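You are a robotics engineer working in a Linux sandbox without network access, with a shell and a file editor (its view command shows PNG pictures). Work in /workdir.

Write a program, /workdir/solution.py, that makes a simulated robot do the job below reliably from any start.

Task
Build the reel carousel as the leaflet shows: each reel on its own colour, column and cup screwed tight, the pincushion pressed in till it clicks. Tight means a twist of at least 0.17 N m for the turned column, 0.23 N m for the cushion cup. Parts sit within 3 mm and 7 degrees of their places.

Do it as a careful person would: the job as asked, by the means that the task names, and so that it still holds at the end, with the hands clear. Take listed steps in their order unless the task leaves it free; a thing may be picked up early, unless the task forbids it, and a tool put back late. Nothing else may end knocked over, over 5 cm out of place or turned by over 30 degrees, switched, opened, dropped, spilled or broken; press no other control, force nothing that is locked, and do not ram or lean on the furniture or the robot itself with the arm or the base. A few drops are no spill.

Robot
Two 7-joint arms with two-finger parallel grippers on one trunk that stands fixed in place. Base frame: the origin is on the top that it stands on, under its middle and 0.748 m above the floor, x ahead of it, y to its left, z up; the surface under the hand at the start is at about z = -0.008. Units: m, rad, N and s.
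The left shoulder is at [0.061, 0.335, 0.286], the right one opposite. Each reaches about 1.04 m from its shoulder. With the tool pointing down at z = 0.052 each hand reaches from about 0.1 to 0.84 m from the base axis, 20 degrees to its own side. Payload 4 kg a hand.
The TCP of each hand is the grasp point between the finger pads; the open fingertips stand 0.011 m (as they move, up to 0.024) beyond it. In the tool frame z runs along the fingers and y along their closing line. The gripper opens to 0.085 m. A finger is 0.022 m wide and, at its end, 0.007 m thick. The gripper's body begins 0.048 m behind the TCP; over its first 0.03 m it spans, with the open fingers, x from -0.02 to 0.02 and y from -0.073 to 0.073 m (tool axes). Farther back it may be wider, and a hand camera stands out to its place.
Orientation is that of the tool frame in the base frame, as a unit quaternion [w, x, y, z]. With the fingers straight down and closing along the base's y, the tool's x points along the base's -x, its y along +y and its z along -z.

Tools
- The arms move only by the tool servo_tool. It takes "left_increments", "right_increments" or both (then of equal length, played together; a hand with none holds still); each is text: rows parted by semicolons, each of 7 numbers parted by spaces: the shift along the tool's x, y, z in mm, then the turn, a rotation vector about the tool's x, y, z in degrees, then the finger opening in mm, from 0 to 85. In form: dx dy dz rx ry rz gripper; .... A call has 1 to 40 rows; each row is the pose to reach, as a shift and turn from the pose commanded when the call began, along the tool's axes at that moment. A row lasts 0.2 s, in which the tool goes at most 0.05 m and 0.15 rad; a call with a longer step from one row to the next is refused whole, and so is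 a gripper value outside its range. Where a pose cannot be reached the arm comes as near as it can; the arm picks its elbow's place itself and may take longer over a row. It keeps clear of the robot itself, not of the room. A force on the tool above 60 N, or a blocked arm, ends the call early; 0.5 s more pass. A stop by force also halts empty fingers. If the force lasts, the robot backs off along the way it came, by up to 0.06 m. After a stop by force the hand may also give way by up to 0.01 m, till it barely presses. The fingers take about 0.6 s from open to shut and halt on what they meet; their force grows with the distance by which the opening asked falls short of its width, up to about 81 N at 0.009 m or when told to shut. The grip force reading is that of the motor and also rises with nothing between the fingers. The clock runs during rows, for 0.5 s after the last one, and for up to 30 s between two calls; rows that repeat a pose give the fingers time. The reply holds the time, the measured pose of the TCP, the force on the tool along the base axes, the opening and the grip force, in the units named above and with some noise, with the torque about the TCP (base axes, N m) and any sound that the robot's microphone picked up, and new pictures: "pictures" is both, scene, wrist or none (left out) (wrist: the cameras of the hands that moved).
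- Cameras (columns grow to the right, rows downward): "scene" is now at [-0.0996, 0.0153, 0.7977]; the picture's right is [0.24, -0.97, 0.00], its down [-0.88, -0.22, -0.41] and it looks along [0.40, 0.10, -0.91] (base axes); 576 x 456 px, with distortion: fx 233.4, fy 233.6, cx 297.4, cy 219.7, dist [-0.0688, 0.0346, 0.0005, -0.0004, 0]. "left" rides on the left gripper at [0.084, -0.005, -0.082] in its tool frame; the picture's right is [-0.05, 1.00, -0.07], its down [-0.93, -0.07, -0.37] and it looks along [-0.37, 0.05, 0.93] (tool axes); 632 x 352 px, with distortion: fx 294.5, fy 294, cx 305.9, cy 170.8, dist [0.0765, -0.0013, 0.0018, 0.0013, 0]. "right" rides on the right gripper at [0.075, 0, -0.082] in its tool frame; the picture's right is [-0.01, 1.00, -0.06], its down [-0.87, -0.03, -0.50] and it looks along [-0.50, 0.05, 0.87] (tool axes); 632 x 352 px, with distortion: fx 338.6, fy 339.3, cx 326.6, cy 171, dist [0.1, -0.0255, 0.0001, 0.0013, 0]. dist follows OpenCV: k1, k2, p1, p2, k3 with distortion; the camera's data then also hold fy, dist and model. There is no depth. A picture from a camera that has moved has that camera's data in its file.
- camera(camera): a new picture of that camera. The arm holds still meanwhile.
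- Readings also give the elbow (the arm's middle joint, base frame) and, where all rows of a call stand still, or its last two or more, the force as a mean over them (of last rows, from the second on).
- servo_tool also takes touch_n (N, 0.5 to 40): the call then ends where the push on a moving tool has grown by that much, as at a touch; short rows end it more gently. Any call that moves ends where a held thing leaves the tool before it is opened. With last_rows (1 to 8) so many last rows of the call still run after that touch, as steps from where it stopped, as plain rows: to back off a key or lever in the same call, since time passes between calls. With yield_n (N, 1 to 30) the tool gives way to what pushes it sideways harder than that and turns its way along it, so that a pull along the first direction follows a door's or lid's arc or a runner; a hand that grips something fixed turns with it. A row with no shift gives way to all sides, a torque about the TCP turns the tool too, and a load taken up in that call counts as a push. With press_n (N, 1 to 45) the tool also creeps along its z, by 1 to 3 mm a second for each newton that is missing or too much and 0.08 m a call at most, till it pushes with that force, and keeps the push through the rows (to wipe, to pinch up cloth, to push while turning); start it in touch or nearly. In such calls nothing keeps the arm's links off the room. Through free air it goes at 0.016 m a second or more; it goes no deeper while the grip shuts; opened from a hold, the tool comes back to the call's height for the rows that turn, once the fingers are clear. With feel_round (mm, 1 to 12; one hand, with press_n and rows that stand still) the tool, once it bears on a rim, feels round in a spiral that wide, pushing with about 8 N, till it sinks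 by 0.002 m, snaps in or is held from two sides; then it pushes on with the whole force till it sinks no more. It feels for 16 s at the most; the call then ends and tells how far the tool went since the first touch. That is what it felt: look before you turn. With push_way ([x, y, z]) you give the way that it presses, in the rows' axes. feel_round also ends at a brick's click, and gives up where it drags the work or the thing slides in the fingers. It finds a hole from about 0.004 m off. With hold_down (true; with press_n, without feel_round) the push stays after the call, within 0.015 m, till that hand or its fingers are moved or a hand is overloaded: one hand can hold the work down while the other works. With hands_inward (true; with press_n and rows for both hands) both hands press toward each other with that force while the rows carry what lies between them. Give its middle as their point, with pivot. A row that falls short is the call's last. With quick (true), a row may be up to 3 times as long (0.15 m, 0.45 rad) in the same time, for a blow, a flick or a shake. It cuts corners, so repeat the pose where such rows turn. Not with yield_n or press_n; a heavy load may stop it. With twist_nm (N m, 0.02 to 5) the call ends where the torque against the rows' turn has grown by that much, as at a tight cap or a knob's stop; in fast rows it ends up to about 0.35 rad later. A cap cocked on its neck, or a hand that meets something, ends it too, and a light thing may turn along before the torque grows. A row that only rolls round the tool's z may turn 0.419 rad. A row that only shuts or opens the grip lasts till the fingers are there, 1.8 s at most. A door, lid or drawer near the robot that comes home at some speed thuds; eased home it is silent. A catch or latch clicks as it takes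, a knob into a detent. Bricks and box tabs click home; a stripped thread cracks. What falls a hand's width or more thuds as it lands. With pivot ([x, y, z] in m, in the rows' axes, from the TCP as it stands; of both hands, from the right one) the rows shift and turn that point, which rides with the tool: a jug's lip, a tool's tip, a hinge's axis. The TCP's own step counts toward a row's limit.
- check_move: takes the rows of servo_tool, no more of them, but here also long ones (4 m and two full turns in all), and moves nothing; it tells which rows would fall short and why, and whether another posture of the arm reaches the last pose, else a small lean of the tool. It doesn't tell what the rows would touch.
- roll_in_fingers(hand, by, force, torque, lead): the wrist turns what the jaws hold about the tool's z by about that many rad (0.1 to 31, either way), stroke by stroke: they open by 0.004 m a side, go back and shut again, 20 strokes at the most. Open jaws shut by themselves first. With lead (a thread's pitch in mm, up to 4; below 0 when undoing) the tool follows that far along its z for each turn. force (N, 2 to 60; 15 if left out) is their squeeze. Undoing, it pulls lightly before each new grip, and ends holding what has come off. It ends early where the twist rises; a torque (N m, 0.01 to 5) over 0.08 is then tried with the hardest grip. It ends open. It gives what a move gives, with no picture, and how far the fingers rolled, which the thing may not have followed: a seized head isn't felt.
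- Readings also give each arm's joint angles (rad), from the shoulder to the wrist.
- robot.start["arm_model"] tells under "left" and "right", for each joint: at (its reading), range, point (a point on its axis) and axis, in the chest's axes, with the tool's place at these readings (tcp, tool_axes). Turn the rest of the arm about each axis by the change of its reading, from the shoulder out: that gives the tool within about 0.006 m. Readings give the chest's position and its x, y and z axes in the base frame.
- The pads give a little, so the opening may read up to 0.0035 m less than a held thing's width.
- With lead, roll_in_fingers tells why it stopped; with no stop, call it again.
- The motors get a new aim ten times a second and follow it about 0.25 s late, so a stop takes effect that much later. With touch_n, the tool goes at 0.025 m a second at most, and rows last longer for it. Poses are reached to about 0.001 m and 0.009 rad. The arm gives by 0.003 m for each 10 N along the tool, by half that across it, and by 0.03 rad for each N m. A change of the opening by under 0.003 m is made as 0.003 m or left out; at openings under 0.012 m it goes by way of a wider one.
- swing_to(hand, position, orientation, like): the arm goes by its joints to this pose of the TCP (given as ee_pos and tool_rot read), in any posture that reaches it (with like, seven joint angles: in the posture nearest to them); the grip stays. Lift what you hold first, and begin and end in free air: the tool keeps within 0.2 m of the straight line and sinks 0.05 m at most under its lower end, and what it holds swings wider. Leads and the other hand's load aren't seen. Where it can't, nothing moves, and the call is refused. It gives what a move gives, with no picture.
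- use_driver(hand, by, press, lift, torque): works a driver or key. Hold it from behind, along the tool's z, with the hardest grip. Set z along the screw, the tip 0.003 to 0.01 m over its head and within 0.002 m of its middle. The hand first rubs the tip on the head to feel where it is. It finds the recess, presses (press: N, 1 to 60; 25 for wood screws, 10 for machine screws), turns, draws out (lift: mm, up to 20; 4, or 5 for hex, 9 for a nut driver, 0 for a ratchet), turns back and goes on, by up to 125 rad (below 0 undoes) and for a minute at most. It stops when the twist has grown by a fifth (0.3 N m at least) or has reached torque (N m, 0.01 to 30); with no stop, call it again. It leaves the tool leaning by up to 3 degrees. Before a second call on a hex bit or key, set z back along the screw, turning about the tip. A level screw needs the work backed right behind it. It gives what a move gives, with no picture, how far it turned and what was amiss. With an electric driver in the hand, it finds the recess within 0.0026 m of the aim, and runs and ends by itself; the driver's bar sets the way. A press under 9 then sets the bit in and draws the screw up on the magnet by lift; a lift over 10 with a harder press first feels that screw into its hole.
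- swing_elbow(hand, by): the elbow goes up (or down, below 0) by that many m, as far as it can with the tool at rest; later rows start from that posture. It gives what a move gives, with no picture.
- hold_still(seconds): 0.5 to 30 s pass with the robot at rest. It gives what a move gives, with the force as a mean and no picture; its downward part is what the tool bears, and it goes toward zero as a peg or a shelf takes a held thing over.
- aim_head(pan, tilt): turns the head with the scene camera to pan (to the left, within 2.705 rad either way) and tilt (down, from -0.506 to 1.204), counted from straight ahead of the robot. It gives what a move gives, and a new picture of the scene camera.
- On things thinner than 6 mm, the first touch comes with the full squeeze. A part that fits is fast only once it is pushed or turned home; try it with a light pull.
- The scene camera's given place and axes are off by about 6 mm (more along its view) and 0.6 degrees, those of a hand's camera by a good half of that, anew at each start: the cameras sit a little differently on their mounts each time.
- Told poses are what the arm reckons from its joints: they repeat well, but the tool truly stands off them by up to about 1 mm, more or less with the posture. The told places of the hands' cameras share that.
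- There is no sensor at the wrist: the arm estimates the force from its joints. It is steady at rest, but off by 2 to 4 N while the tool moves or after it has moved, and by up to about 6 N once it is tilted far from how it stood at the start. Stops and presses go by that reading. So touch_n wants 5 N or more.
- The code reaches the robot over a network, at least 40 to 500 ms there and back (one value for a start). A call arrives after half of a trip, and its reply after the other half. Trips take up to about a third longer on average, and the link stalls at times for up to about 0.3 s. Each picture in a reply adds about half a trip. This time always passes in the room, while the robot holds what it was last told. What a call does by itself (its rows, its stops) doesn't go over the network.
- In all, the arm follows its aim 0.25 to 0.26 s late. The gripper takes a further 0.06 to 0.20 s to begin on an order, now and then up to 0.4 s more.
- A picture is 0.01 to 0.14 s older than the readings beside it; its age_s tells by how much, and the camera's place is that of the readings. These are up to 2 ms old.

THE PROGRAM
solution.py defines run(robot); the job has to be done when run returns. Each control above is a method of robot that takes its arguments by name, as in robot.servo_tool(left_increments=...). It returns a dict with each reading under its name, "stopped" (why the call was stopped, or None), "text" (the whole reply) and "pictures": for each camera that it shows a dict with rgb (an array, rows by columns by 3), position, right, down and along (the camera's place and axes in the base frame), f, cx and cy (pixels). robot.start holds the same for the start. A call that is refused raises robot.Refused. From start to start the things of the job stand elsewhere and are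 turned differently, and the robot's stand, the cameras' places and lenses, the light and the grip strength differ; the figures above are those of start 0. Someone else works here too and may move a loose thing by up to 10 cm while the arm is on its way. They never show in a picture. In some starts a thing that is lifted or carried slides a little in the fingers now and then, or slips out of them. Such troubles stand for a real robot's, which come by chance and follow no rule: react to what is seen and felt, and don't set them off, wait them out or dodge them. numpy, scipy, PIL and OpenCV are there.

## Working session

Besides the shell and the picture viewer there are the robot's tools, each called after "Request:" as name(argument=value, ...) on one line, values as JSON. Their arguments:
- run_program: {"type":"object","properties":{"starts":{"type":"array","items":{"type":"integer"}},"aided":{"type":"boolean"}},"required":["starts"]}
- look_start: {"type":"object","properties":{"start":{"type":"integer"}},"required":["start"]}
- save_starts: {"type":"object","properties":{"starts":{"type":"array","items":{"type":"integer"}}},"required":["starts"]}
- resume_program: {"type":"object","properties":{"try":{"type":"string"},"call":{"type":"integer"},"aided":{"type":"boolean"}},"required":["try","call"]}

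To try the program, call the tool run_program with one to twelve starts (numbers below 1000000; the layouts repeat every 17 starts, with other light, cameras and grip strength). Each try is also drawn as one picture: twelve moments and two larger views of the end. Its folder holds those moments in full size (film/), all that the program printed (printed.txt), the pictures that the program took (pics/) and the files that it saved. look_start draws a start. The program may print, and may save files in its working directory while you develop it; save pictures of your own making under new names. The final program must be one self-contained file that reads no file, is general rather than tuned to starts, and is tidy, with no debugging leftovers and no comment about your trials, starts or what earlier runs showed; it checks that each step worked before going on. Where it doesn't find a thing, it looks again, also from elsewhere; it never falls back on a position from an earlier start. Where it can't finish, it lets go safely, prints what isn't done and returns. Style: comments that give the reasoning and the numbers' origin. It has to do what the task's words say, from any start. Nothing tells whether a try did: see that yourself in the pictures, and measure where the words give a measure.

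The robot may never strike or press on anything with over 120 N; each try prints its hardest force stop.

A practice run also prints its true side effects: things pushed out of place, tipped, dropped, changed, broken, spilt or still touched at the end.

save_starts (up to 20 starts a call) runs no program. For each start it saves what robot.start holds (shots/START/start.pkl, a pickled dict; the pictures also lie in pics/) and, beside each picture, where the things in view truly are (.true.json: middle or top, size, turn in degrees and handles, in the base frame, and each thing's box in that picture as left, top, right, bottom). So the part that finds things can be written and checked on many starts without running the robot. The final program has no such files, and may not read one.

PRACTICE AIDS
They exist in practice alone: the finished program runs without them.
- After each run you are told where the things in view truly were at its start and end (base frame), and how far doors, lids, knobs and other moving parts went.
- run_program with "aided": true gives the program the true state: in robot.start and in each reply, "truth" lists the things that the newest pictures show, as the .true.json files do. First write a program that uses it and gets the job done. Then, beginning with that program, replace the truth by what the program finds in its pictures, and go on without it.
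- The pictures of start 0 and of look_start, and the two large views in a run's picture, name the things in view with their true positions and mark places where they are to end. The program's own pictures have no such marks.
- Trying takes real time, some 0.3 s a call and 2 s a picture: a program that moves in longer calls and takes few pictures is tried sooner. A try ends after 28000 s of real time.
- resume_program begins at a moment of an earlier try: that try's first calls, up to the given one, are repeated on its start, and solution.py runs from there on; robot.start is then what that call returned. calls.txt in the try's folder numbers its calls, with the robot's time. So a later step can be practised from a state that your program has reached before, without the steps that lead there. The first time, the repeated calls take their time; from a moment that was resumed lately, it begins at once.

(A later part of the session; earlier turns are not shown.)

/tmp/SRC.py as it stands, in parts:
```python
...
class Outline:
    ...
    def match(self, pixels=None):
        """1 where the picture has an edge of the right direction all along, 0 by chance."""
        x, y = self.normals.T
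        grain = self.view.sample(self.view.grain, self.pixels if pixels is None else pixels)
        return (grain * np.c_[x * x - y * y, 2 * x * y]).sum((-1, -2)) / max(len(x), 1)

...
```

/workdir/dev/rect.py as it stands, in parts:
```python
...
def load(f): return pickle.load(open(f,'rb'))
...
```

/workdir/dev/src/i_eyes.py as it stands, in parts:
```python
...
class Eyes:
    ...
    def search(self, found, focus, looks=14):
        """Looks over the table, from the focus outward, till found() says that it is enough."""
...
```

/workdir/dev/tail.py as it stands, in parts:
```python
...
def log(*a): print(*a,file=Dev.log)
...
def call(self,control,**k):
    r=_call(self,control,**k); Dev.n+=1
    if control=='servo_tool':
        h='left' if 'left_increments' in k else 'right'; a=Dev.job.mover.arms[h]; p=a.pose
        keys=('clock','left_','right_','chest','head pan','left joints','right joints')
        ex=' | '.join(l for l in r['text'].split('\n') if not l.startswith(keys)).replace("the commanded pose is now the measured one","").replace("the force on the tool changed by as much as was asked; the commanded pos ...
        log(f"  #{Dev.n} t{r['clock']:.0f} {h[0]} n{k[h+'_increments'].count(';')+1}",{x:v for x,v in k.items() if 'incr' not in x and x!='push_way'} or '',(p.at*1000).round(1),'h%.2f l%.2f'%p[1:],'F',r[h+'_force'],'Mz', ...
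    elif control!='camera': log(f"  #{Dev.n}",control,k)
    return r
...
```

Request:
run_program(starts=[0,1,2,3,4,5,6,7], aided=true)

```text
start 0: the program ran to its end; ended at 1130 s after 614 calls; force stops 0; side effects: none; picture: runs/017_start0/film.png
truly, at the start (base frame, m): carousel base middle [0.384, 0.059, 0.01], turned -83.0 degrees; red cotton reel middle [0.265, -0.079, 0.014], turned 67.0 degrees; reel dowel middle [0.206, 0.407, 0.032], turned -113.0 degrees; blue cotton reel middle [0.174, -0.12, 0.014], turned -153.0 degrees; green cotton reel middle [0.321, -0.308, 0.014], turned -72.0 degrees; white cotton reel middle [0.189, 0.028, 0.014], turned 20.0 degrees; purple cotton reel middle [0.491, -0.233, 0.014], turned -168.0 degrees; black cotton reel middle [0.445, -0.099, 0.014], turned 172.0 degrees; thimble shelf middle [0.427, 0.296, 0.003], turned 33.0 degrees; steel thimble middle [0.276, -0.164, 0.004], turned -11.0 degrees; steel thimble middle [0.333, -0.18, 0.004], turned 47.0 degrees; turned column middle [0.479, 0.539, 0.009], turned -69.0 degrees; cushion cup middle [0.382, -0.164, 0.005], turned 11.0 degrees; red pincushion middle [0.368, -0.079, 0.01], turned 83.0 degrees; leaflet middle [0.638, 0.059, 0.131], turned -91.0 degrees; dowel holder middle [0.236, 0.352, 0.004], turned -62.0 degrees
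truly, at the end (base frame, m): carousel base middle [0.387, 0.065, 0.009], turned -119.0 degrees; red cotton reel middle [0.355, 0.003, 0.037], turned -36.0 degrees; blue cotton reel middle [0.424, 0.005, 0.037], turned 165.0 degrees; green cotton reel middle [0.457, 0.065, 0.037], turned 172.0 degrees; reel dowel middle [0.351, 0.124, 0.032], turned -38.0 degrees; white cotton reel middle [0.42, 0.126, 0.037], turned 82.0 degrees; reel dowel middle [0.42, 0.126, 0.032], turned -115.0 degrees; purple cotton reel middle [0.351, 0.124, 0.037], turned -16.0 degrees; reel dowel middle [0.457, 0.066, 0.032], turned -105.0 degrees; black cotton reel middle [0.316, 0.062, 0.037], turned -155.0 degrees; thimble shelf middle [0.387, 0.064, 0.127], turned 61.0 degrees; steel thimble middle [0.408, 0.103, 0.136], turned 164.0 degrees; steel thimble middle [0.365, 0.025, 0.136], turned -28.0 degrees; turned column middle [0.387, 0.065, 0.08], turned -175.0 degrees; cushion cup middle [0.387, 0.065, 0.15], turned 52.0 degrees; red pincushion middle [0.387, 0.065, 0.175], turned 113.0 degrees

start 1: the program ran to its end; ended at 777 s after 367 calls; force stops 0; side effects: none; picture: runs/017_start1/film.png
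truly, at the start (base frame, m): carousel base middle [0.311, 0.34, 0.01], turned -104.0 degrees; reel dowel middle [0.112, 0.618, 0.03], turned 113.0 degrees; red cotton reel middle [0.284, 0.146, 0.014], turned 41.0 degrees; reel dowel middle [0.094, 0.585, 0.03], turned 45.0 degrees; blue cotton reel middle [0.393, 0.11, 0.014], turned 40.0 degrees; reel dowel middle [0.076, 0.551, 0.03], turned -69.0 degrees; green cotton reel middle [0.047, 0.17, 0.014], turned 117.0 degrees; reel dowel middle [0.057, 0.518, 0.03], turned -73.0 degrees; white cotton reel middle [0.11, 0.151, 0.014], turned 161.0 degrees; reel dowel middle [0.039, 0.484, 0.03], turned -39.0 degrees; purple cotton reel middle [0.176, 0.197, 0.014], turned 119.0 degrees; reel dowel middle [0.021, 0.451, 0.03], turned 87.0 degrees; black cotton reel middle [0.408, 0.001, 0.014], turned -89.0 degrees; thimble shelf middle [0.447, 0.777, 0.004], turned 126.0 degrees; steel thimble middle [0.112, 0.241, 0.005], turned -24.0 degrees; steel thimble middle [0.191, 0.007, 0.005], turned 98.0 degrees
truly, at the end (base frame, m): carousel base middle [0.313, 0.339, 0.01], turned -140.0 degrees; red cotton reel middle [0.324, 0.278, 0.035], turned 176.0 degrees; reel dowel middle [0.324, 0.278, 0.03], turned -61.0 degrees; blue cotton reel middle [0.372, 0.319, 0.035], turned 161.0 degrees; reel dowel middle [0.265, 0.299, 0.03], turned 156.0 degrees; green cotton reel middle [0.361, 0.38, 0.035], turned -138.0 degrees; white cotton reel middle [0.301, 0.401, 0.035], turned -95.0 degrees; purple cotton reel middle [0.253, 0.361, 0.035], turned 29.0 degrees; reel dowel middle [0.253, 0.36, 0.03], turned 57.0 degrees; black cotton reel middle [0.266, 0.298, 0.035], turned -43.0 degrees; thimble shelf middle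 [0.312, 0.339, 0.116], turned 69.0 degrees; steel thimble middle [0.112, 0.241, 0.005], turned -24.0 degrees; steel thimble middle [0.191, 0.007, 0.005], turned 98.0 degrees; turned column middle [0.313, 0.339, 0.074], turned -99.0 degrees; cushion cup middle [0.307, 0.058, 0.006], turned 74.0 degrees; red pincushion middle [0.294, -0.001, 0.011], turned 67.0 degrees
             ~~~~~~~~~~~~~~~~~~^^^^^^^^^^^^^^^^^^^^^^^^^^^
  File "solution.py", line 1822, in g
    try: r=f(self,*a,**k)
           ~^^^^^^^^^^^^^
  File "solution.py", line 1493, in grasp
    raise Trouble(f"no hand can get at the {part.kind.name}")
<run_path>.Trouble: no hand can get at the cup

start 2: the program ran to its end; ended at 1094 s after 564 calls; force stops 0; side effects: rc column was turned back after it was tightened; picture: runs/017_start2/film.png
truly, at the start (base frame, m): carousel base middle [0.216, 0.063, 0.008], turned 66.0 degrees; red cotton reel middle [0.125, -0.213, 0.012], turned 79.0 degrees; blue cotton reel middle [0.156, -0.277, 0.012], turned -99.0 degrees; reel dowel middle [0.191, 0.374, 0.03], turned 35.0 degrees; green cotton reel middle [0.126, -0.038, 0.012], turned 55.0 degrees; reel dowel middle [0.188, 0.333, 0.03], turned -169.0 degrees; white cotton reel middle [0.397, 0.128, 0.012], turned 111.0 degrees; reel dowel middle [0.186, 0.292, 0.03], turned 93.0 degrees; purple cotton reel middle [0.205, -0.192, 0.012], turned 167.0 degrees; reel dowel middle [0.183, 0.251, 0.03], turned 82.0 degrees; black cotton reel middle [0.262, -0.073, 0.012], turned -138.0 degrees; thimble shelf middle [0.382, 0.299, 0.002], turned -19.0 degrees; steel thimble middle [0.382, -0.028, 0.003], turned 91.0 degrees; steel thimble middle [0.357, -0.3, 0.003], turned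 -158.0 degrees; turned column middle [0.476, 0.467, 0.008], turned -102.0 degrees; cushion cup middle [0.327, -0.107, 0.004], turned 3.0 degrees
truly, at the end (base frame, m): carousel base middle [0.218, 0.061, 0.008], turned 68.0 degrees; reel dowel middle [0.259, 0.007, 0.03], turned -34.0 degrees; red cotton reel middle [0.242, 0.123, 0.035], turned -29.0 degrees; reel dowel middle [0.192, -0.002, 0.03], turned -163.0 degrees; blue cotton reel middle [0.175, 0.113, 0.035], turned -130.0 degrees; reel dowel middle [0.151, 0.051, 0.03], turned 110.0 degrees; green cotton reel middle [0.151, 0.05, 0.035], turned 39.0 degrees; white cotton reel middle [0.192, -0.003, 0.035], turned 65.0 degrees; purple cotton reel middle [0.259, 0.008, 0.035], turned 151.0 degrees; thimble shelf middle [0.218, 0.062, 0.122], turned 112.0 degrees; steel thimble middle [0.226, 0.102, 0.131], turned -123.0 degrees; steel thimble middle [0.206, 0.02, 0.131], turned 29.0 degrees; cushion cup middle [0.218, 0.061, 0.145], turned -116.0 degrees; red pincushion middle [0.218, 0.061, 0.169], turned -126.0 degrees; mill tower middle [0.124, -0.422, 0.054], turned -117.0 degrees; plaster hill middle [0.193, -0.711, 0.003], turned -63.0 degrees

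start 3: the program ran to its end; ended at 842 s after 453 calls; force stops 0; side effects: none; picture: runs/017_start3/film.png
truly, at the start (base frame, m): carousel base middle [0.368, -0.117, 0.015], turned -104.0 degrees; reel dowel middle [0.095, 0.238, 0.037], turned 75.0 degrees; red cotton reel middle [0.267, -0.231, 0.019], turned 6.0 degrees; reel dowel middle [0.104, 0.196, 0.037], turned 32.0 degrees; blue cotton reel middle [0.244, -0.365, 0.019], turned 114.0 degrees; reel dowel middle [0.113, 0.154, 0.037], turned -18.0 degrees; green cotton reel middle [0.334, -0.461, 0.019], turned -141.0 degrees; reel dowel middle [0.121, 0.111, 0.037], turned -142.0 degrees; white cotton reel middle [0.339, -0.392, 0.019], turned 26.0 degrees; reel dowel middle [0.13, 0.069, 0.037], turned -39.0 degrees; purple cotton reel middle [0.401, -0.247, 0.019], turned 54.0 degrees; reel dowel middle [0.139, 0.027, 0.037], turned -161.0 degrees; black cotton reel middle [0.497, -0.325, 0.019], turned -103.0 degrees; thimble shelf middle [0.547, 0.233, 0.008], turned 89.0 degrees; steel thimble middle [0.139, -0.325, 0.009], turned -174.0 degrees; steel thimble middle [0.541, -0.397, 0.009], turned -39.0 degrees
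truly, at the end (base frame, m): carousel base middle [0.368, -0.117, 0.015], turned -112.0 degrees; reel dowel middle [0.094, 0.238, 0.037], turned 75.0 degrees; red cotton reel middle [0.267, -0.231, 0.019], turned 6.0 degrees; reel dowel middle [0.341, -0.183, 0.037], turned 121.0 degrees; blue cotton reel middle [0.244, -0.365, 0.019], turned 114.0 degrees; reel dowel middle [0.298, -0.127, 0.037], turned -48.0 degrees; green cotton reel middle [0.334, -0.461, 0.019], turned -141.0 degrees; reel dowel middle [0.324, -0.062, 0.037], turned -142.0 degrees; white cotton reel middle [0.339, -0.392, 0.019], turned 26.0 degrees; reel dowel middle [0.395, -0.052, 0.037], turned 6.0 degrees; purple cotton reel middle [0.401, -0.247, 0.019], turned 54.0 degrees; reel dowel middle [0.439, -0.107, 0.037], turned 139.0 degrees; black cotton reel middle [0.497, -0.325, 0.019], turned -103.0 degrees; thimble shelf middle [0.547, 0.233, 0.008], turned 89.0 degrees; steel thimble middle [0.139, -0.325, 0.009], turned -174.0 degrees; steel thimble middle [0.541, -0.397, 0.009], turned -39.0 degrees
olution.py", line 1746, in install
    self.pick(kind)
    ~~~~~~~~~^^^^^^
  File "solution.py", line 1822, in g
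    try: r=f(self,*a,**k)
           ~^^^^^^^^^^^^^
  File "solution.py", line 1567, in pick
    raise Trouble(f"no {kind.name} is to be seen")
<run_path>.Trouble: no dowel is to be seen

start 4: the program ran to its end; ended at 994 s after 551 calls; force stops 0; side effects: none; picture: runs/017_start4/film.png
truly, at the start (base frame, m): carousel base middle [0.388, 0.24, 0.009], turned -105.0 degrees; reel dowel middle [0.418, 0.611, 0.03], turned -37.0 degrees; red cotton reel middle [0.441, 0.125, 0.013], turned -1.0 degrees; blue cotton reel middle [0.418, 0.051, 0.013], turned 156.0 degrees; green cotton reel middle [0.299, -0.013, 0.013], turned -56.0 degrees; reel dowel middle [0.361, 0.506, 0.03], turned -125.0 degrees; white cotton reel middle [0.248, 0.063, 0.013], turned -139.0 degrees; reel dowel middle [0.342, 0.471, 0.03], turned -17.0 degrees; purple cotton reel middle [0.25, 0.179, 0.013], turned -146.0 degrees; black cotton reel middle [0.111, -0.08, 0.013], turned 168.0 degrees; thimble shelf middle [0.208, 0.467, 0.003], turned -42.0 degrees; steel thimble middle [0.391, 0.011, 0.004], turned 82.0 degrees; steel thimble middle [0.235, 0.114, 0.004], turned -153.0 degrees; turned column middle [0.48, 0.4, 0.009], turned -98.0 degrees; cushion cup middle [0.307, -0.187, 0.005], turned -172.0 degrees; red pincushion middle [0.379, -0.083, 0.01], turned 68.0 degrees
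truly, at the end (base frame, m): carousel base middle [0.39, 0.239, 0.009], turned -163.0 degrees; red cotton reel middle [0.375, 0.175, 0.035], turned -38.0 degrees; blue cotton reel middle [0.437, 0.194, 0.035], turned 133.0 degrees; green cotton reel middle [0.453, 0.257, 0.035], turned -153.0 degrees; reel dowel middle [0.342, 0.284, 0.03], turned 171.0 degrees; white cotton reel middle [0.406, 0.303, 0.035], turned 80.0 degrees; reel dowel middle [0.405, 0.303, 0.03], turned -21.0 degrees; purple cotton reel middle [0.343, 0.285, 0.035], turned -77.0 degrees; reel dowel middle [0.453, 0.258, 0.03], turned -178.0 degrees; black cotton reel middle [0.327, 0.221, 0.035], turned 57.0 degrees; thimble shelf middle [0.39, 0.24, 0.119], turned -103.0 degrees; steel thimble middle [0.4, 0.279, 0.128], turned 144.0 degrees; steel thimble middle [0.381, 0.2, 0.128], turned 147.0 degrees; turned column middle [0.39, 0.239, 0.075], turned -120.0 degrees; cushion cup middle [0.39, 0.239, 0.141], turned 66.0 degrees; red pincushion middle [0.39, 0.239, 0.164], turned 98.0 degrees

start 5: the program ran to its end; ended at 532 s after 273 calls; force stops 0; side effects: none; picture: runs/017_start5/film.png
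truly, at the start (base frame, m): carousel base middle [0.337, -0.203, 0.016], turned -90.0 degrees; reel dowel middle [0.269, 0.177, 0.038], turned 25.0 degrees; reel dowel middle [0.259, 0.136, 0.038], turned -35.0 degrees; blue cotton reel middle [0.358, -0.368, 0.02], turned 100.0 degrees; reel dowel middle [0.249, 0.095, 0.038], turned -55.0 degrees; green cotton reel middle [0.186, -0.129, 0.02], turned 45.0 degrees; reel dowel middle [0.239, 0.053, 0.038], turned -20.0 degrees; white cotton reel middle [0.231, -0.392, 0.02], turned -89.0 degrees; reel dowel middle [0.229, 0.012, 0.038], turned -124.0 degrees; purple cotton reel middle [0.062, -0.52, 0.02], turned 112.0 degrees; reel dowel middle [0.219, -0.029, 0.038], turned 84.0 degrees; black cotton reel middle [0.159, -0.194, 0.02], turned -75.0 degrees; thimble shelf middle [0.367, 0.003, 0.009], turned 18.0 degrees; steel thimble middle [0.075, -0.243, 0.01], turned -147.0 degrees; steel thimble middle [0.358, -0.566, 0.01], turned -65.0 degrees; turned column middle [0.45, 0.214, 0.016], turned 91.0 degrees
truly, at the end (base frame, m): carousel base middle [0.337, -0.203, 0.016], turned -90.0 degrees; reel dowel middle [0.269, 0.177, 0.038], turned 25.0 degrees; red cotton reel middle [0.096, -0.423, 0.02], turned -21.0 degrees; reel dowel middle [0.259, 0.136, 0.038], turned -35.0 degrees; blue cotton reel middle [0.358, -0.368, 0.02], turned 100.0 degrees; reel dowel middle [0.249, 0.095, 0.038], turned -55.0 degrees; green cotton reel middle [0.186, -0.129, 0.02], turned 45.0 degrees; reel dowel middle [0.239, 0.053, 0.038], turned -20.0 degrees; white cotton reel middle [0.231, -0.392, 0.02], turned -89.0 degrees; reel dowel middle [0.229, 0.012, 0.038], turned -124.0 degrees; purple cotton reel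 middle [0.062, -0.52, 0.02], turned 112.0 degrees; reel dowel middle [0.219, -0.029, 0.038], turned 84.0 degrees; black cotton reel middle [0.159, -0.194, 0.02], turned -75.0 degrees; thimble shelf middle [0.367, 0.003, 0.009], turned 18.0 degrees; steel thimble middle [0.075, -0.243, 0.01], turned -147.0 degrees; steel thimble middle [0.358, -0.566, 0.01], turned -65.0 degrees
lution.py", line 1746, in install
    self.pick(kind)
    ~~~~~~~~~^^^^^^
  File "solution.py", line 1822, in g
    try: r=f(self,*a,**k)
           ~^^^^^^^^^^^^^
  File "solution.py", line 1567, in pick
    raise Trouble(f"no {kind.name} is to be seen")
<run_path>.Trouble: no column is to be seen

start 6: the program ran to its end; ended at 1056 s after 602 calls; force stops 0; side effects: none; picture: runs/017_start6/film.png
truly, at the start (base frame, m): carousel base middle [0.394, -0.057, 0.011], turned 70.0 degrees; reel dowel middle [0.143, 0.242, 0.031], turned -98.0 degrees; red cotton reel middle [0.316, -0.405, 0.015], turned -42.0 degrees; reel dowel middle [0.141, 0.203, 0.031], turned -114.0 degrees; blue cotton reel middle [0.165, -0.148, 0.015], turned 53.0 degrees; reel dowel middle [0.14, 0.164, 0.031], turned -110.0 degrees; green cotton reel middle [0.234, -0.236, 0.015], turned -24.0 degrees; reel dowel middle [0.138, 0.126, 0.031], turned 146.0 degrees; white cotton reel middle [0.38, -0.404, 0.015], turned -168.0 degrees; reel dowel middle [0.136, 0.087, 0.031], turned -96.0 degrees; purple cotton reel middle [0.375, -0.356, 0.015], turned 25.0 degrees; reel dowel middle [0.135, 0.049, 0.031], turned 97.0 degrees; black cotton reel middle [0.438, -0.309, 0.015], turned -93.0 degrees; thimble shelf middle [0.332, 0.154, 0.005], turned 53.0 degrees; steel thimble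 middle [0.5, -0.283, 0.006], turned 56.0 degrees; steel thimble middle [0.17, -0.327, 0.006], turned 10.0 degrees
truly, at the end (base frame, m): carousel base middle [0.401, -0.063, 0.011], turned 71.0 degrees; reel dowel middle [0.443, -0.111, 0.031], turned -80.0 degrees; red cotton reel middle [0.423, -0.003, 0.036], turned 37.0 degrees; reel dowel middle [0.381, -0.124, 0.031], turned 2.0 degrees; blue cotton reel middle [0.36, -0.015, 0.036], turned -4.0 degrees; reel dowel middle [0.339, -0.075, 0.031], turned 74.0 degrees; green cotton reel middle [0.339, -0.075, 0.036], turned -50.0 degrees; white cotton reel middle [0.381, -0.124, 0.036], turned 165.0 degrees; purple cotton reel middle [0.443, -0.112, 0.036], turned 179.0 degrees; black cotton reel middle [0.464, -0.051, 0.036], turned -119.0 degrees; thimble shelf middle [0.401, -0.063, 0.118], turned 71.0 degrees; steel thimble middle [0.414, -0.025, 0.127], turned -139.0 degrees; steel thimble middle [0.388, -0.101, 0.127], turned -155.0 degrees; turned column middle [0.401, -0.063, 0.076], turned -128.0 degrees; cushion cup middle [0.401, -0.063, 0.139], turned 149.0 degrees; red pincushion middle [0.401, -0.063, 0.162], turned -180.0 degrees

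start 7: the program ran to its end; ended at 1013 s after 558 calls; force stops 0; side effects: none; picture: runs/017_start7/film.png
truly, at the start (base frame, m): carousel base middle [0.364, 0.408, 0.012], turned -62.0 degrees; reel dowel middle [0.099, 0.705, 0.034], turned -130.0 degrees; red cotton reel middle [0.164, 0.246, 0.016], turned 120.0 degrees; reel dowel middle [0.125, 0.671, 0.034], turned -142.0 degrees; blue cotton reel middle [0.241, 0.3, 0.016], turned 53.0 degrees; reel dowel middle [0.15, 0.638, 0.034], turned 24.0 degrees; green cotton reel middle [0.13, 0.435, 0.016], turned 166.0 degrees; reel dowel middle [0.175, 0.604, 0.034], turned 98.0 degrees; white cotton reel middle [0.551, -0.036, 0.016], turned 1.0 degrees; reel dowel middle [0.201, 0.57, 0.034], turned 37.0 degrees; purple cotton reel middle [0.406, 0.118, 0.016], turned 119.0 degrees; reel dowel middle [0.226, 0.536, 0.034], turned -82.0 degrees; black cotton reel middle [0.265, 0.137, 0.016], turned 94.0 degrees; thimble shelf middle [0.383, 0.581, 0.006], turned -94.0 degrees; steel thimble middle [0.333, 0.055, 0.007], turned 16.0 degrees; steel thimble middle [0.186, 0.103, 0.007], turned -56.0 degrees
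truly, at the end (base frame, m): carousel base middle [0.364, 0.414, 0.012], turned -82.0 degrees; red cotton reel middle [0.375, 0.346, 0.039], turned -33.0 degrees; blue cotton reel middle [0.43, 0.389, 0.039], turned 95.0 degrees; reel dowel middle [0.3, 0.44, 0.034], turned 22.0 degrees; green cotton reel middle [0.419, 0.457, 0.039], turned 163.0 degrees; reel dowel middle [0.354, 0.483, 0.034], turned 125.0 degrees; white cotton reel middle [0.355, 0.484, 0.039], turned 44.0 degrees; reel dowel middle [0.419, 0.457, 0.034], turned 35.0 degrees; purple cotton reel middle [0.301, 0.44, 0.039], turned 70.0 degrees; black cotton reel middle [0.31, 0.372, 0.039], turned 153.0 degrees; thimble shelf middle [0.364, 0.414, 0.129], turned -82.0 degrees; steel thimble middle [0.358, 0.458, 0.139], turned -164.0 degrees; steel thimble middle [0.37, 0.371, 0.139], turned -70.0 degrees; turned column middle [0.364, 0.414, 0.083], turned 66.0 degrees; cushion cup middle [0.364, 0.414, 0.153], turned -127.0 degrees; red pincushion middle [0.364, 0.414, 0.178], turned 115.0 degrees
```

```bash
cd /workdir; cat > dev/sum.py <<'E'
import sys,glob,re
import numpy as np
pat=sys.argv[1]; what=sys.argv[2] if len(sys.argv)>2 else 't'
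for d in sorted(glob.glob(f'/workdir/runs/{pat}*'),key=lambda d:(d.split('_')[0],int(d.split('start')[1]))):
    L=open(d+'/log.txt').read().split('\n'); out=[]; n=0; kind=''
    for i,l in enumerate(L):
        m=re.match(r'  #(\d+)',l)
        if m: n=m[1]
        if l.startswith('== pick'): kind=l.split()[-1]
        if 't' in what and (l.startswith('!!') or 'Error' in l): out.append(l.replace('!! TROUBLE ',''))
        if 'w' in what and l.startswith('   twist'): out.append(l[9:])
        if 'w' in what and l.startswith('== finish') and ('cup' in l or 'column' in l): out.append('\n   '+l.split()[2]+kind)
        if 'f' in what and 'feel_round' in l: out.append(f'feel#{n} {kind}')
        if 's' in what and re.search(r"sound|click|thud",l): out.append(f'#{n} {kind} '+l[l.rfind("{'"):][:70])
        if 'd' in what and l.startswith('== stand_down'): out.append(f'down#{n} {kind}')
        if 'p' in what and l.startswith('   pushed'): out.append(f'{kind}'+l[9:40])
        if l.startswith('== END'): out.append(l[3:])
    print(d.split('/')[-1],(' ' if what=='w' else ' | ').join(out))
E
python3 dev/sum.py 017 tfd; python3 dev/sum.py 017 w; python3 dev/sum.py 017 sp
```

```text
017_start0 down#67 column | #255 in pick: the right hand finds no free way | feel#267 dowel | END #614 t1130 cpu34
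017_start1 down#45 column | feel#156 dowel | feel#196 dowel | #363 in pick: the fingers don't hold the cup | #367 in grasp: no hand can get at the cup | #367 in grasp: no hand can get at the cup | #367 in grasp: no hand can get at the cup | #367 in grasp: no hand can get at the cup | END #367 t777 cpu48
017_start2 down#61 column | feel#189 dowel | feel#206 dowel | feel#508 pincushion | END #564 t1094 cpu35
017_start3 down#90 column | #305 in pick: no dowel is to be seen | #350 in pick: no dowel is to be seen | #395 in pick: no dowel is to be seen | #431 in pick: no dowel is to be seen | #453 in pick: no dowel is to be seen | END #453 t842 cpu45
017_start4 down#55 column | down#357 cup | feel#375 cup | #530 in confirm: the thimble is not where it was | #533 in confirm: the thimble is not where it was | END #551 t994 cpu38
017_start5 down#84 column | #104 in deliver: the fingers don't hold the column | #140 in pick: no column is to be seen | #188 in pick: no column is to be seen | #230 in pick: no column is to be seen | #273 in pick: no column is to be seen | END #273 t531 cpu36
017_start6 down#69 column | feel#213 dowel | END #602 t1056 cpu34
017_start7 down#51 column | feel#370 cup | END #558 t1014 cpu37
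017_start0 
   #94column -0.03 0.02 0.17 0.02 0.00 0.98 0.87 0.89 
   #415cup -0.01 0.08 0.03 -0.02 -0.04 -0.05 0.07 -0.06 0.00 0.00 -0.03 0.13 0.08 1.05 0.80 0.76 END #614 t1130 cpu34
017_start1 
   #66column -0.03 -0.08 0.01 0.16 0.13 0.02 0.42 0.40 0.37 END #367 t777 cpu48
017_start2 
   #90column 0.19 0.17 0.21 
   #371cup 0.06 -0.11 0.15 0.11 -0.15 -0.20 0.18 0.06 0.18 -0.06 0.04 0.04 0.14 0.21 0.18 END #564 t1094 cpu35
017_start3 
   #113column 0.01 0.00 0.01 0.01 0.69 0.48 0.52 END #453 t842 cpu45
017_start4 
   #76column -0.05 0.08 -0.01 0.03 0.27 0.32 0.40 
   #378cup 0.04 0.09 -0.02 0.01 0.07 -0.02 -0.10 0.01 -0.07 0.03 0.21 0.31 0.26 END #551 t994 cpu38
017_start5 END #273 t531 cpu36
017_start6 
   #93column 0.03 0.21 -0.02 -0.03 1.04 1.16 1.35 
   #412cup -0.01 -0.03 0.01 -0.17 0.18 0.06 -0.08 0.00 0.22 0.06 0.02 0.25 0.97 1.04 END #602 t1056 cpu34
017_start7 
   #73column 0.00 0.11 0.04 -0.02 0.02 0.93 0.90 0.94 
   #373cup -0.23 -0.06 0.25 0.03 -0.14 0.08 -0.09 -0.06 0.08 0.08 0.07 -0.01 0.90 0.85 0.97 END #558 t1014 cpu37
017_start0 dowel [ 3.22  3.63 -0.53] 68.6848029 | pincushion [ 0.74  0.18 -3.08] 191.766369 | END #614 t1130 cpu34
017_start1 dowel [1.86 0.57 1.71] 69.3750556907 | END #367 t777 cpu48
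017_start2 dowel [2.27 2.97 1.35] 66.9154932090 | pincushion [-0.11 -1.03 -3.69] 190.521943 | END #564 t1094 cpu35
017_start3 dowel [ 4.26 -3.95 -2.24] 67.8229930 | END #453 t842 cpu45
017_start4 dowel [ 4.52 -0.42 -0.39] 67.7057282 | pincushion [ 1.17  0.19 -2.86] 191.330298 | END #551 t994 cpu38
017_start5 END #273 t531 cpu36
017_start6 dowel [ 2.01 -3.21 -1.21] 69.2182505 | pincushion [ 0.81 -0.06 -2.07] 191.555577 | END #602 t1056 cpu34
017_start7 dowel [2.41 0.68 0.6 ] 68.2853940595 | pincushion [ 1.29  0.51 -2.1 ] 191.891555 | END #558 t1014 cpu37
```

```bash
cd /workdir && for s in 0 2; do sed -n '/== pick.*pincushion/,/== pick.*thimble/p' runs/017_start$s/log.txt | sed -n '/== deliver/,$p' | grep -v '^  base\|picture' | cut -c1-400; done; sed -n '/#83 /,/#115 /p' runs/017_start2/log.txt | cut -c1-170
```

```text
== deliver #556 t1038
  #557 t1040 l n8  [386.   65.2 249.7] h-0.79 l0.00 F [2.0, -1.1, 3.6] Mz 0.11 w49.3/0 g79 e0.12  
  #558 t1041 l n2  [386.4  64.7 214.5] h-0.79 l0.00 F [1.7, -0.8, 2.5] Mz 0.14 w49.3/0 g78 e0.12  
  load d [ 0.1 -0.   0. ] foot [ 0.3 -0.  34.1] tilt0.000 share0.54 m0.69 m0 0.70  cpu0.0
  #560 t1043 l n1  [387.2  64.3 209.2] h-0.79 l0.00 F [1.8, -0.5, 3.0] Mz 0.18 w49.3/0 g78 e0.12  
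  #561 t1044 l n1  [385.9  64.1 202.5] h-0.78 l0.00 F [3.5, -1.3, 4.4] Mz 0.17 w49.3/0 g78 e0.12  
  #562 t1046 l n7 {'touch_n': 5} [386.7  64.8 191.9] h-0.79 l0.00 F [-0.6, -2.0, 3.2] Mz 0.21 w49.3/0 g78 e0.12 stopped in row 7 (left hand): TOUCH {'stopped in row 7 (left hand)': "the force on the tool changed by as much as was asked; the commanded pose now lies on the row's line, as far along as the tool got"}
  #563 t1048 l n6 {'press_n': 10} [386.9  64.7 191.7] h-0.79 l0.00 F [-1.9, -1.3, 9.5] Mz 0.22 w49.3/0 g78 e0.12  
  #564 t1050 l n1  [386.9  64.6 192.3] h-0.79 l0.00 F [0.7, -2.0, 3.6] Mz 0.17 w62.3/62 g0 e0.12  
== finish #564 t1050 pincushion[387.  65. 176.]
  #565 t1051 l n5  [386.7  64.4 245.5] h-0.79 l-0.00 F [0.5, -0.2, 2.9] Mz 0.14 w62.3/62 g0 e0.11  
  seated pincushion felt [ 0.3 -0.   0.8] ('seen', [1.0, -1.2, 2.8], 'yaw-0.003', 'share1.00 m0.85')  
  #567 t1053 l n1  [386.7  64.4 245.1] h-0.79 l0.00 F [0.5, -0.2, 2.8] Mz 0.15 w0.0/0 g61 e0.11  
  #568 t1054 l n2  [387.7  64.2 235. ] h-0.79 l-0.00 F [2.2, 0.4, 3.6] Mz 0.17 w0.0/0 g61 e0.12  
  #569 t1057 l n8 {'touch_n': 6} [388.1  63.4 219.1] h-0.79 l0.00 F [0.7, 0.0, 4.0] Mz 0.22 w0.0/0 g71 e0.12 stopped in row 8 (left hand): TOUCH {'stopped in row 8 (left hand)': "the force on the tool changed by as much as was asked; the commanded pose now lies on the row's line, as far along as the tool got"}
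  #570 t1058 l n4 {'press_n': 20} [388.   63.7 217.8] h-0.79 l0.00 F [-1.1, 1.5, 18.8] Mz 0.22 w0.0/0 g70 e0.12 heard: snap {'heard': 'snap'}
  #571 t1060 l n8 {'press_n': 42} [388.3  63.7 217.7] h-0.79 l0.00 F [-5.5, 4.3, 42.2] Mz 0.22 w0.0/0 g71 e0.11  
   pushed [ 0.74  0.18 -3.08] 191.76636973098732
  #572 t1062 l n4  [387.4  63.3 230.3] h-0.79 l0.00 F [1.4, 0.1, 2.3] Mz 0.06 w0.0/0 g61 e0.11  
  #573 t1063 l n3  [388.   63.3 249.7] h-0.79 l0.00 F [0.2, 0.5, 1.9] Mz 0.18 w61.9/62 g0 e0.11  
  seated pincushion felt [ 1.  -1.2  2.8] ('seen', [1.0, -1.0, 2.2], 'yaw-0.000', 'share1.00 m0.86')  
== pick #574 t1063 thimble
== deliver #501 t976
  #502 t979 l n8  [280.4  49.1 245.2] h-0.96 l-0.01 F [1.2, -1.7, 0.5] Mz 0.0 w47.9/0 g92 e0.10  
  #503 t980 l n4  [217.2  62.1 209.6] h-1.05 l-0.01 F [1.0, -1.3, 0.0] Mz -0.12 w47.9/0 g92 e0.07  
  load d [-0.1  0.  -0. ] foot [-0.3  0.  34.2] tilt-0.000 share0.66 m0.68 m0 0.67  cpu0.0
  #505 t982 l n1  [216.2  61.8 203.1] h-1.05 l-0.01 F [-0.1, -0.6, 0.8] Mz 0.17 w47.9/0 g92 e0.08  
  #506 t983 l n1  [216.4  61.1 197.8] h-1.04 l-0.01 F [-0.5, -1.7, -0.1] Mz 0.13 w47.9/0 g92 e0.08  
  #507 t984 l n7 {'touch_n': 5} [216.9  60.3 191.9] h-1.04 l-0.02 F [0.8, -1.4, 0.4] Mz -0.21 w47.9/0 g92 e0.08 stopped in row 6 (left hand): TOUCH {'stopped in row 6 (left hand)': "the force on the tool changed by as much as was asked; the commanded pose now lies on the row's line, as far along as the tool got"}
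  #508 t1002 l n3 {'press_n': 8, 'feel_round': 4} [218.9  60.8 188. ] h-1.03 l-0.01 F [-6.7, -3.0, 7.9] Mz -0.08 w47.9/0 g92 e0.08 the left tool went since the first touch: [0.0014, 0.0003, 0.0007] {'the left tool went since the first touch': [0.0014, 0.0003, 0.0007]}
  #509 t1004 l n6 {'press_n': 10} [218.7  60.3 187.7] h-1.03 l-0.01 F [-6.9, -2.3, 9.6] Mz -0.13 w47.9/0 g92 e0.08  
  #510 t1005 l n1  [222.   61.4 189.1] h-1.03 l-0.01 F [0.6, -1.3, -1.1] Mz -0.11 w60.0/60 g0 e0.08  
== finish #510 t1005 pincushion[218.  60. 172.]
  #511 t1007 l n5  [222.4  61.3 240.1] h-1.03 l-0.01 F [0.4, -0.3, -1.5] Mz -0.21 w59.7/60 g0 e0.04  
  seated pincushion felt [ 1.7 -1.5  1.8] ('seen', [0.0, -1.3, 2.4], 'yaw-0.004', 'share1.00 m0.93')  
  #513 t1009 l n1  [222.4  61.4 239.9] h-1.02 l-0.01 F [0.5, -0.6, -1.4] Mz -0.21 w0.0/0 g66 e0.04  
  #514 t1010 l n2  [215.8  60.4 230. ] h-1.02 l-0.01 F [0.9, -1.3, 0.6] Mz 0.07 w0.0/0 g66 e0.05  
  #515 t1013 l n8 {'touch_n': 6} [215.4  59.4 212.2] h-1.02 l0.00 F [1.0, -0.2, 1.6] Mz -0.1 w0.0/0 g68 e0.07 stopped in row 8 (left hand): TOUCH {'stopped in row 8 (left hand)': "the force on the tool changed by as much as was asked; the commanded pose now lies on the row's line, as far along as the tool got"}
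  #516 t1014 l n4 {'press_n': 20} [215.8  59.2 211.7] h-1.02 l0.00 F [-1.6, 1.3, 19.8] Mz -0.11 w0.0/0 g84 e0.07  
  #517 t1016 l n8 {'press_n': 42} [215.5  59.3 210.9] h-1.02 l0.00 F [-5.6, 4.5, 40.5] Mz -0.13 w0.0/0 g84 e0.07 heard: snap {'heard': 'snap'}
   pushed [-0.11 -1.03 -3.69] 190.52194397372983
  #518 t1018 l n4  [215.2  60.3 226.2] h-1.03 l-0.00 F [-0.6, -0.6, -1.7] Mz -0.12 w0.0/0 g66 e0.05  
  #519 t1019 l n3  [215.7  60.6 244.8] h-1.02 l0.00 F [1.5, -1.0, -0.4] Mz -0.13 w60.4/60 g0 e0.04  
  seated pincushion felt [ 0.  -1.3  2.4] ('seen', [0.2, -2.2, 2.0], 'yaw-0.002', 'share1.00 m0.91')  
== pick #520 t1019 thimble
  #83 t179 l n2  [214.6  64.5 144.3] h0.66 l-0.01 F [1.2, -1.0, 2.1] Mz -0.15 w32.5/0 g94 e0.01  
  #84 picture left
  load d [-0.1  0.   0. ] foot [ -0.2   0.  101. ] tilt-0.000 share0.81 m0.43 m0 0.42  err[-1.3  0.7  0.7] tilt0 turned cpu0.0
  base [ 1.  -0.2  1.2] dyaw-0.003 yaw5.1 share0.67 m0.99  err[0.1 0.8 2.9] tilt0 carousel
  #85 t181 l n1  [217.3  63.4 137.9] h0.66 l-0.00 F [0.7, -1.7, 0.6] Mz -0.01 w32.5/0 g94 e0.01  
  #86 t182 l n1  [215.3  63.8 133.9] h0.66 l0.00 F [0.4, -0.5, 0.3] Mz 0.14 w32.5/0 g94 e0.01  
  #87 t184 l n10 {'touch_n': 5} [215.4  64.5 119.7] h0.65 l-0.01 F [0.6, -0.7, 1.8] Mz -0.11 w32.5/0 g94 e0.01 stopped in row 9 (left hand): TOUCH {'stopped in row 9 (lef
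  #88 t186 l n6 {'press_n': 8} [215.3  64.2 119.7] h0.65 l-0.01 F [-0.6, 1.3, 6.1] Mz -0.11 w32.5/0 g94 e0.01  
  #89 t190 l n9  [215.8  63.9 119.2] h-2.84 l0.01 F [0.3, 0.2, 8.5] Mz -0.18 w32.5/0 g94 e0.29  
  #90 t191 l n1  [215.6  64.1 119.2] h-2.85 l0.00 F [0.7, -2.9, 0.3] Mz -0.15 w45.2/45 g0 e0.29  
== finish #90 t191 column[216.  65.  82.]
  #91 t194 l n9  [216.   63.6 119.9] h0.67 l-0.00 F [-0.2, -1.2, -0.5] Mz -0.22 w45.2/45 g0 e0.14  
  #92 t195 l n1  [215.8  65.2 118.4] h0.66 l0.00 F [0.5, -1.4, 0.1] Mz -0.11 w45.2/45 g0 e0.14  
  #93 t197 l n1  [215.7  65.5 118.4] h0.66 l0.00 F [0.1, -1.1, 0.9] Mz -0.1 w32.5/0 g94 e0.14  
  #94 t199 l n4 {'press_n': 12} [215.8  65.5 118.4] h0.66 l0.00 F [-1.5, 0.5, 12.7] Mz -0.1 w32.5/0 g94 e0.14  
  #95 t202 l n9 {'twist_nm': 0.25} [213.9  63.1 118.2] h-2.54 l-0.00 F [-4.3, -1.0, 12.4] Mz -0.01 w32.5/0 g94 e0.14  
  #96 t205 l n8  [213.8  63.5 118.2] h-2.74 l-0.00 F [-6.1, -2.1, 11.9] Mz 0.06 w32.5/0 g93 e0.16  
  #97 t206 l n1  [216.1  65.4 119. ] h-2.74 l-0.00 F [1.2, -1.6, 0.2] Mz -0.03 w45.2/45 g0 e0.16  
  #98 t208 l n6  [215.9  65.4 119.2] h-2.84 l-0.00 F [0.6, -1.2, -0.7] Mz -0.13 w45.2/45 g0 e0.16  
   twist 0.19
  #99 t211 l n9  [216.3  65.  119.3] h0.66 l-0.00 F [-0.4, -1.5, 1.4] Mz -0.08 w45.2/45 g0 e0.25  
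  #100 t212 l n1  [216.   65.2 118.2] h0.65 l0.00 F [0.9, -1.0, 2.4] Mz -0.04 w45.2/45 g0 e0.25  
  #101 t214 l n1  [216.9  64.8 118.6] h0.65 l0.00 F [2.2, -3.2, 0.7] Mz -0.14 w32.0/0 g94 e0.25  
  #102 t215 l n4 {'press_n': 12} [217.   64.6 118.5] h0.65 l0.00 F [1.2, -3.2, 12.1] Mz -0.24 w32.0/0 g94 e0.25  
  #103 t219 l n9 {'twist_nm': 0.25} [218.   65.6 118.2] h-2.54 l0.00 F [3.5, 0.5, 8.9] Mz -0.07 w32.0/0 g93 e0.16  
  #104 t222 l n8  [217.2  65.7 118. ] h-2.74 l0.00 F [0.2, 0.9, 8.5] Mz -0.08 w32.0/0 g93 e0.18  
  #105 t223 l n1  [215.9  65.2 117.6] h-2.74 l-0.00 F [1.1, -0.4, 0.3] Mz -0.09 w45.2/45 g0 e0.18  
  #106 t225 l n6  [216.1  65.5 117.2] h-2.84 l-0.00 F [0.8, -2.1, -1.8] Mz -0.25 w45.2/45 g0 e0.19  
   twist 0.17
  #107 t228 l n9  [215.7  64.9 117.1] h0.66 l-0.00 F [0.1, -0.4, -0.3] Mz 0.01 w45.2/45 g1 e0.25  
  #108 t229 l n1  [217.1  65.3 118.2] h0.66 l0.00 F [0.9, -0.9, -0.3] Mz 0.05 w45.2/45 g0 e0.24  
  #109 t231 l n1  [216.4  66.1 118. ] h0.66 l0.01 F [-0.5, 1.0, 0.5] Mz 0.07 w32.5/0 g93 e0.25  
  #110 t232 l n4 {'press_n': 12} [216.4  66.1 118. ] h0.66 l0.01 F [-1.2, 0.9, 12.0] Mz 0.07 w32.5/0 g94 e0.25  
  #111 t235 l n9 {'twist_nm': 0.25} [216.   65.1 117.5] h-2.54 l0.00 F [-1.6, -0.7, 12.5] Mz 0.11 w32.5/0 g94 e0.17  
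  #112 t238 l n8  [215.9  65.2 117.5] h-2.74 l0.00 F [-2.0, 1.8, 12.9] Mz 0.01 w32.5/0 g94 e0.18  
  #113 t239 l n1  [216.8  65.1 118.6] h-2.74 l0.00 F [0.3, -0.7, 0.5] Mz -0.01 w45.2/45 g0 e0.18  
  #114 t241 l n6  [216.7  65.2 119.2] h-2.84 l-0.00 F [1.3, -0.4, -0.5] Mz -0.2 w45.2/45 g0 e0.19  
   twist 0.21
  #115 t243 l n6  [216.8  65.7 194.1] h-2.84 l-0.00 F [1.4, -1.8, -0.7] Mz -0.13 w45.2/45 g0 e0.18  
```

```bash
cd /workdir && sed -i "s/ex\[:300\],{x:v for x,v in r.items() if not x.startswith(keys) and x not in('stopped','text','pictures','truth')} or '')/ex[:300])/" dev/tail.py; sed -n '/== finish #371/,/seated cup/p' runs/017_start2/log.txt | grep 'twist_nm\| n8  \|seated\|base' | cut -c1-150 | tail -22; cat > dev/tr.py <<'E'
import sys,glob,gzip,pickle
d=sys.argv[1].replace('_','_start'); names=sys.argv[2].split(','); lo,hi=(map(int,sys.argv[3:5]) if len(sys.argv)>3 else (0,9999)); last={}
for f in sorted(glob.glob(f'/workdir/runs/{d}/v*.gz')):
    if not lo<=int(f[-7:-3])<=hi: continue
    T=pickle.load(gzip.open(f))['truth'] or []; out=[]
    for n in names:
        s=[([round(x*1000) for x in t['centre']],t['yaw'],t['tilt']) for t in T if t['name'].endswith(n)]
        if s and s!=last.get(n): out.append((n,s)); last[n]=s
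    if out: print(f[-7:-3],*out)
E
python3 dev/tr.py 017_2 base,column,shelf,cup 60 999
```

```text
  #416 t828 l n4 {'twist_nm': 0.25} [216.9  61.7 164.6] h-2.54 l0.00 F [-1.4, 1.8, 12.4] Mz 0.05 w42.8/0 g93 e0.06  
  #417 t830 l n8  [216.9  61.4 164.7] h-2.74 l0.00 F [-1.1, 2.6, 13.7] Mz -0.16 w42.8/0 g92 e0.07  
  #424 t842 l n4 {'twist_nm': 0.25} [216.9  61.6 165.3] h-2.54 l0.01 F [1.2, 0.7, 11.3] Mz -0.02 w42.8/0 g91 e0.04  
  #425 t845 l n8  [217.   61.6 165.2] h-2.74 l0.00 F [1.1, 0.0, 11.5] Mz 0.08 w42.8/0 g91 e0.05  
  #432 t856 l n4 {'twist_nm': 0.25} [217.8  62.2 164.3] h-2.54 l0.00 F [1.3, 2.8, 10.7] Mz -0.12 w42.8/0 g91 e0.03  
  #433 t859 l n8  [217.8  62.2 164.3] h-2.74 l0.00 F [3.2, -0.5, 9.5] Mz -0.08 w42.8/0 g91 e0.03  
  #440 t871 l n4 {'twist_nm': 0.25} [217.5  61.9 163.1] h-2.53 l-0.00 F [-1.0, 0.8, 11.0] Mz 0.02 w42.8/0 g93 e0.02  
  #441 t874 l n8  [217.6  61.7 163.1] h-2.74 l-0.00 F [-1.2, 0.3, 11.1] Mz 0.15 w42.8/0 g93 e0.02  
  #448 t885 l n4 {'twist_nm': 0.25} [217.   61.6 162.9] h-2.54 l-0.00 F [0.1, 0.4, 10.8] Mz -0.05 w42.8/0 g93 e0.01  
  #449 t888 l n8  [217.   61.7 162.9] h-2.74 l-0.00 F [-0.8, 1.0, 11.5] Mz -0.25 w42.8/0 g93 e0.01  
  #456 t899 l n4 {'twist_nm': 0.25} [217.3  61.3 163.7] h-2.54 l0.00 F [2.5, 1.7, 9.2] Mz -0.15 w42.8/0 g92 e0.01  
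  #457 t902 l n8  [217.2  61.3 163.6] h-2.74 l0.01 F [2.5, 1.7, 9.9] Mz -0.12 w42.8/0 g92 e0.01  
  #464 t913 l n4 {'twist_nm': 0.25} [217.9  62.3 162.4] h-2.54 l-0.00 F [2.5, 1.5, 9.1] Mz 0.1 w42.8/0 g92 e0.01  
  #465 t916 l n8  [218.   62.2 162.4] h-2.74 l-0.00 F [3.1, -1.3, 7.5] Mz -0.02 w42.8/0 g92 e0.01  
  #472 t928 l n4 {'twist_nm': 0.25} [217.6  61.5 162.9] h-2.54 l0.00 F [1.7, 1.6, 9.4] Mz -0.06 w42.8/0 g92 e0.01  
  #473 t930 l n8  [217.6  61.4 162.9] h-2.74 l0.00 F [3.0, 2.3, 10.5] Mz 0.01 w42.8/0 g93 e0.01  
  #480 t942 l n4 {'twist_nm': 0.25} [218.   62.2 162.4] h-2.53 l-0.00 F [1.6, -1.1, 8.6] Mz -0.03 w42.8/0 g93 e0.01  
  #481 t944 l n8  [218.2  62.  162.4] h-2.73 l-0.00 F [0.6, -0.4, 9.4] Mz 0.07 w42.8/0 g93 e0.01  
  #488 t955 l n4 {'twist_nm': 0.25} [217.1  62.2 161.5] h-1.17 l0.00 F [1.0, 0.3, -0.2] Mz -0.09 w42.3/0 g92 e0.10 stopped in row 2 (left hand): the t
  #490 t959 l n8  [217.2  62.1 161.5] h-1.36 l0.00 F [2.1, 1.6, 10.9] Mz 0.13 w42.3/0 g92 e0.09  
  base [-0.6 -1.1  0.6] dyaw0.003 yaw9.5 share0.29 m0.89  err[-2.4  0.6  1.4] tilt0 carousel
  seated cup felt [-0.6 -0.7  1.1] ('seen', [-0.2, -2.0, 2.3], 'yaw-0.001', 'share1.00 m0.86')  
0068 ('base', [([216, 63, 8], 66.0, 0)]) ('column', [([475, 453, 81], -72.0, 1)]) ('shelf', [([382, 299, 2], -19.0, 0)]) ('cup', [([327, -107, 4], 3.0, 0)])
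0075 ('column', [([477, 451, 54], -72.0, 0)])
0084 ('column', [([216, 64, 106], -139.0, 0)])
0116 ('base', [([217, 65, 8], 68.0, 0)]) ('column', [([217, 65, 78], 157.0, 0)])
0193 ('base', [([217, 63, 8], 69.0, 0)]) ('column', [([217, 63, 78], 158.0, 0)])
0210 ('base', [([218, 62, 8], 70.0, 0)]) ('column', [([218, 62, 78], 158.0, 0)])
0344 ('shelf', [([218, 61, 167], 70.0, 0)])
0351 ('shelf', [([218, 62, 123], 70.0, 0)])
0494 ('base', [([219, 61, 8], 70.0, 0)]) ('shelf', [([219, 62, 122], 97.0, 0)])
0497 ('column', [([219, 61, 77], -176.0, 0)]) ('cup', [([219, 61, 145], -131.0, 0)])
0512 ('base', [([218, 61, 8], 68.0, 0)]) ('shelf', [([218, 61, 122], 95.0, 0)])
0523 ('column', [([218, 61, 77], -178.0, 0)]) ('cup', [([218, 61, 145], -133.0, 0)])
0540 ('column', [([218, 61, 77], -171.0, 0)]) ('shelf', [([218, 62, 122], 103.0, 0)]) ('cup', [([218, 61, 145], -126.0, 0)])
0561 ('shelf', [([218, 62, 122], 112.0, 0)])
```

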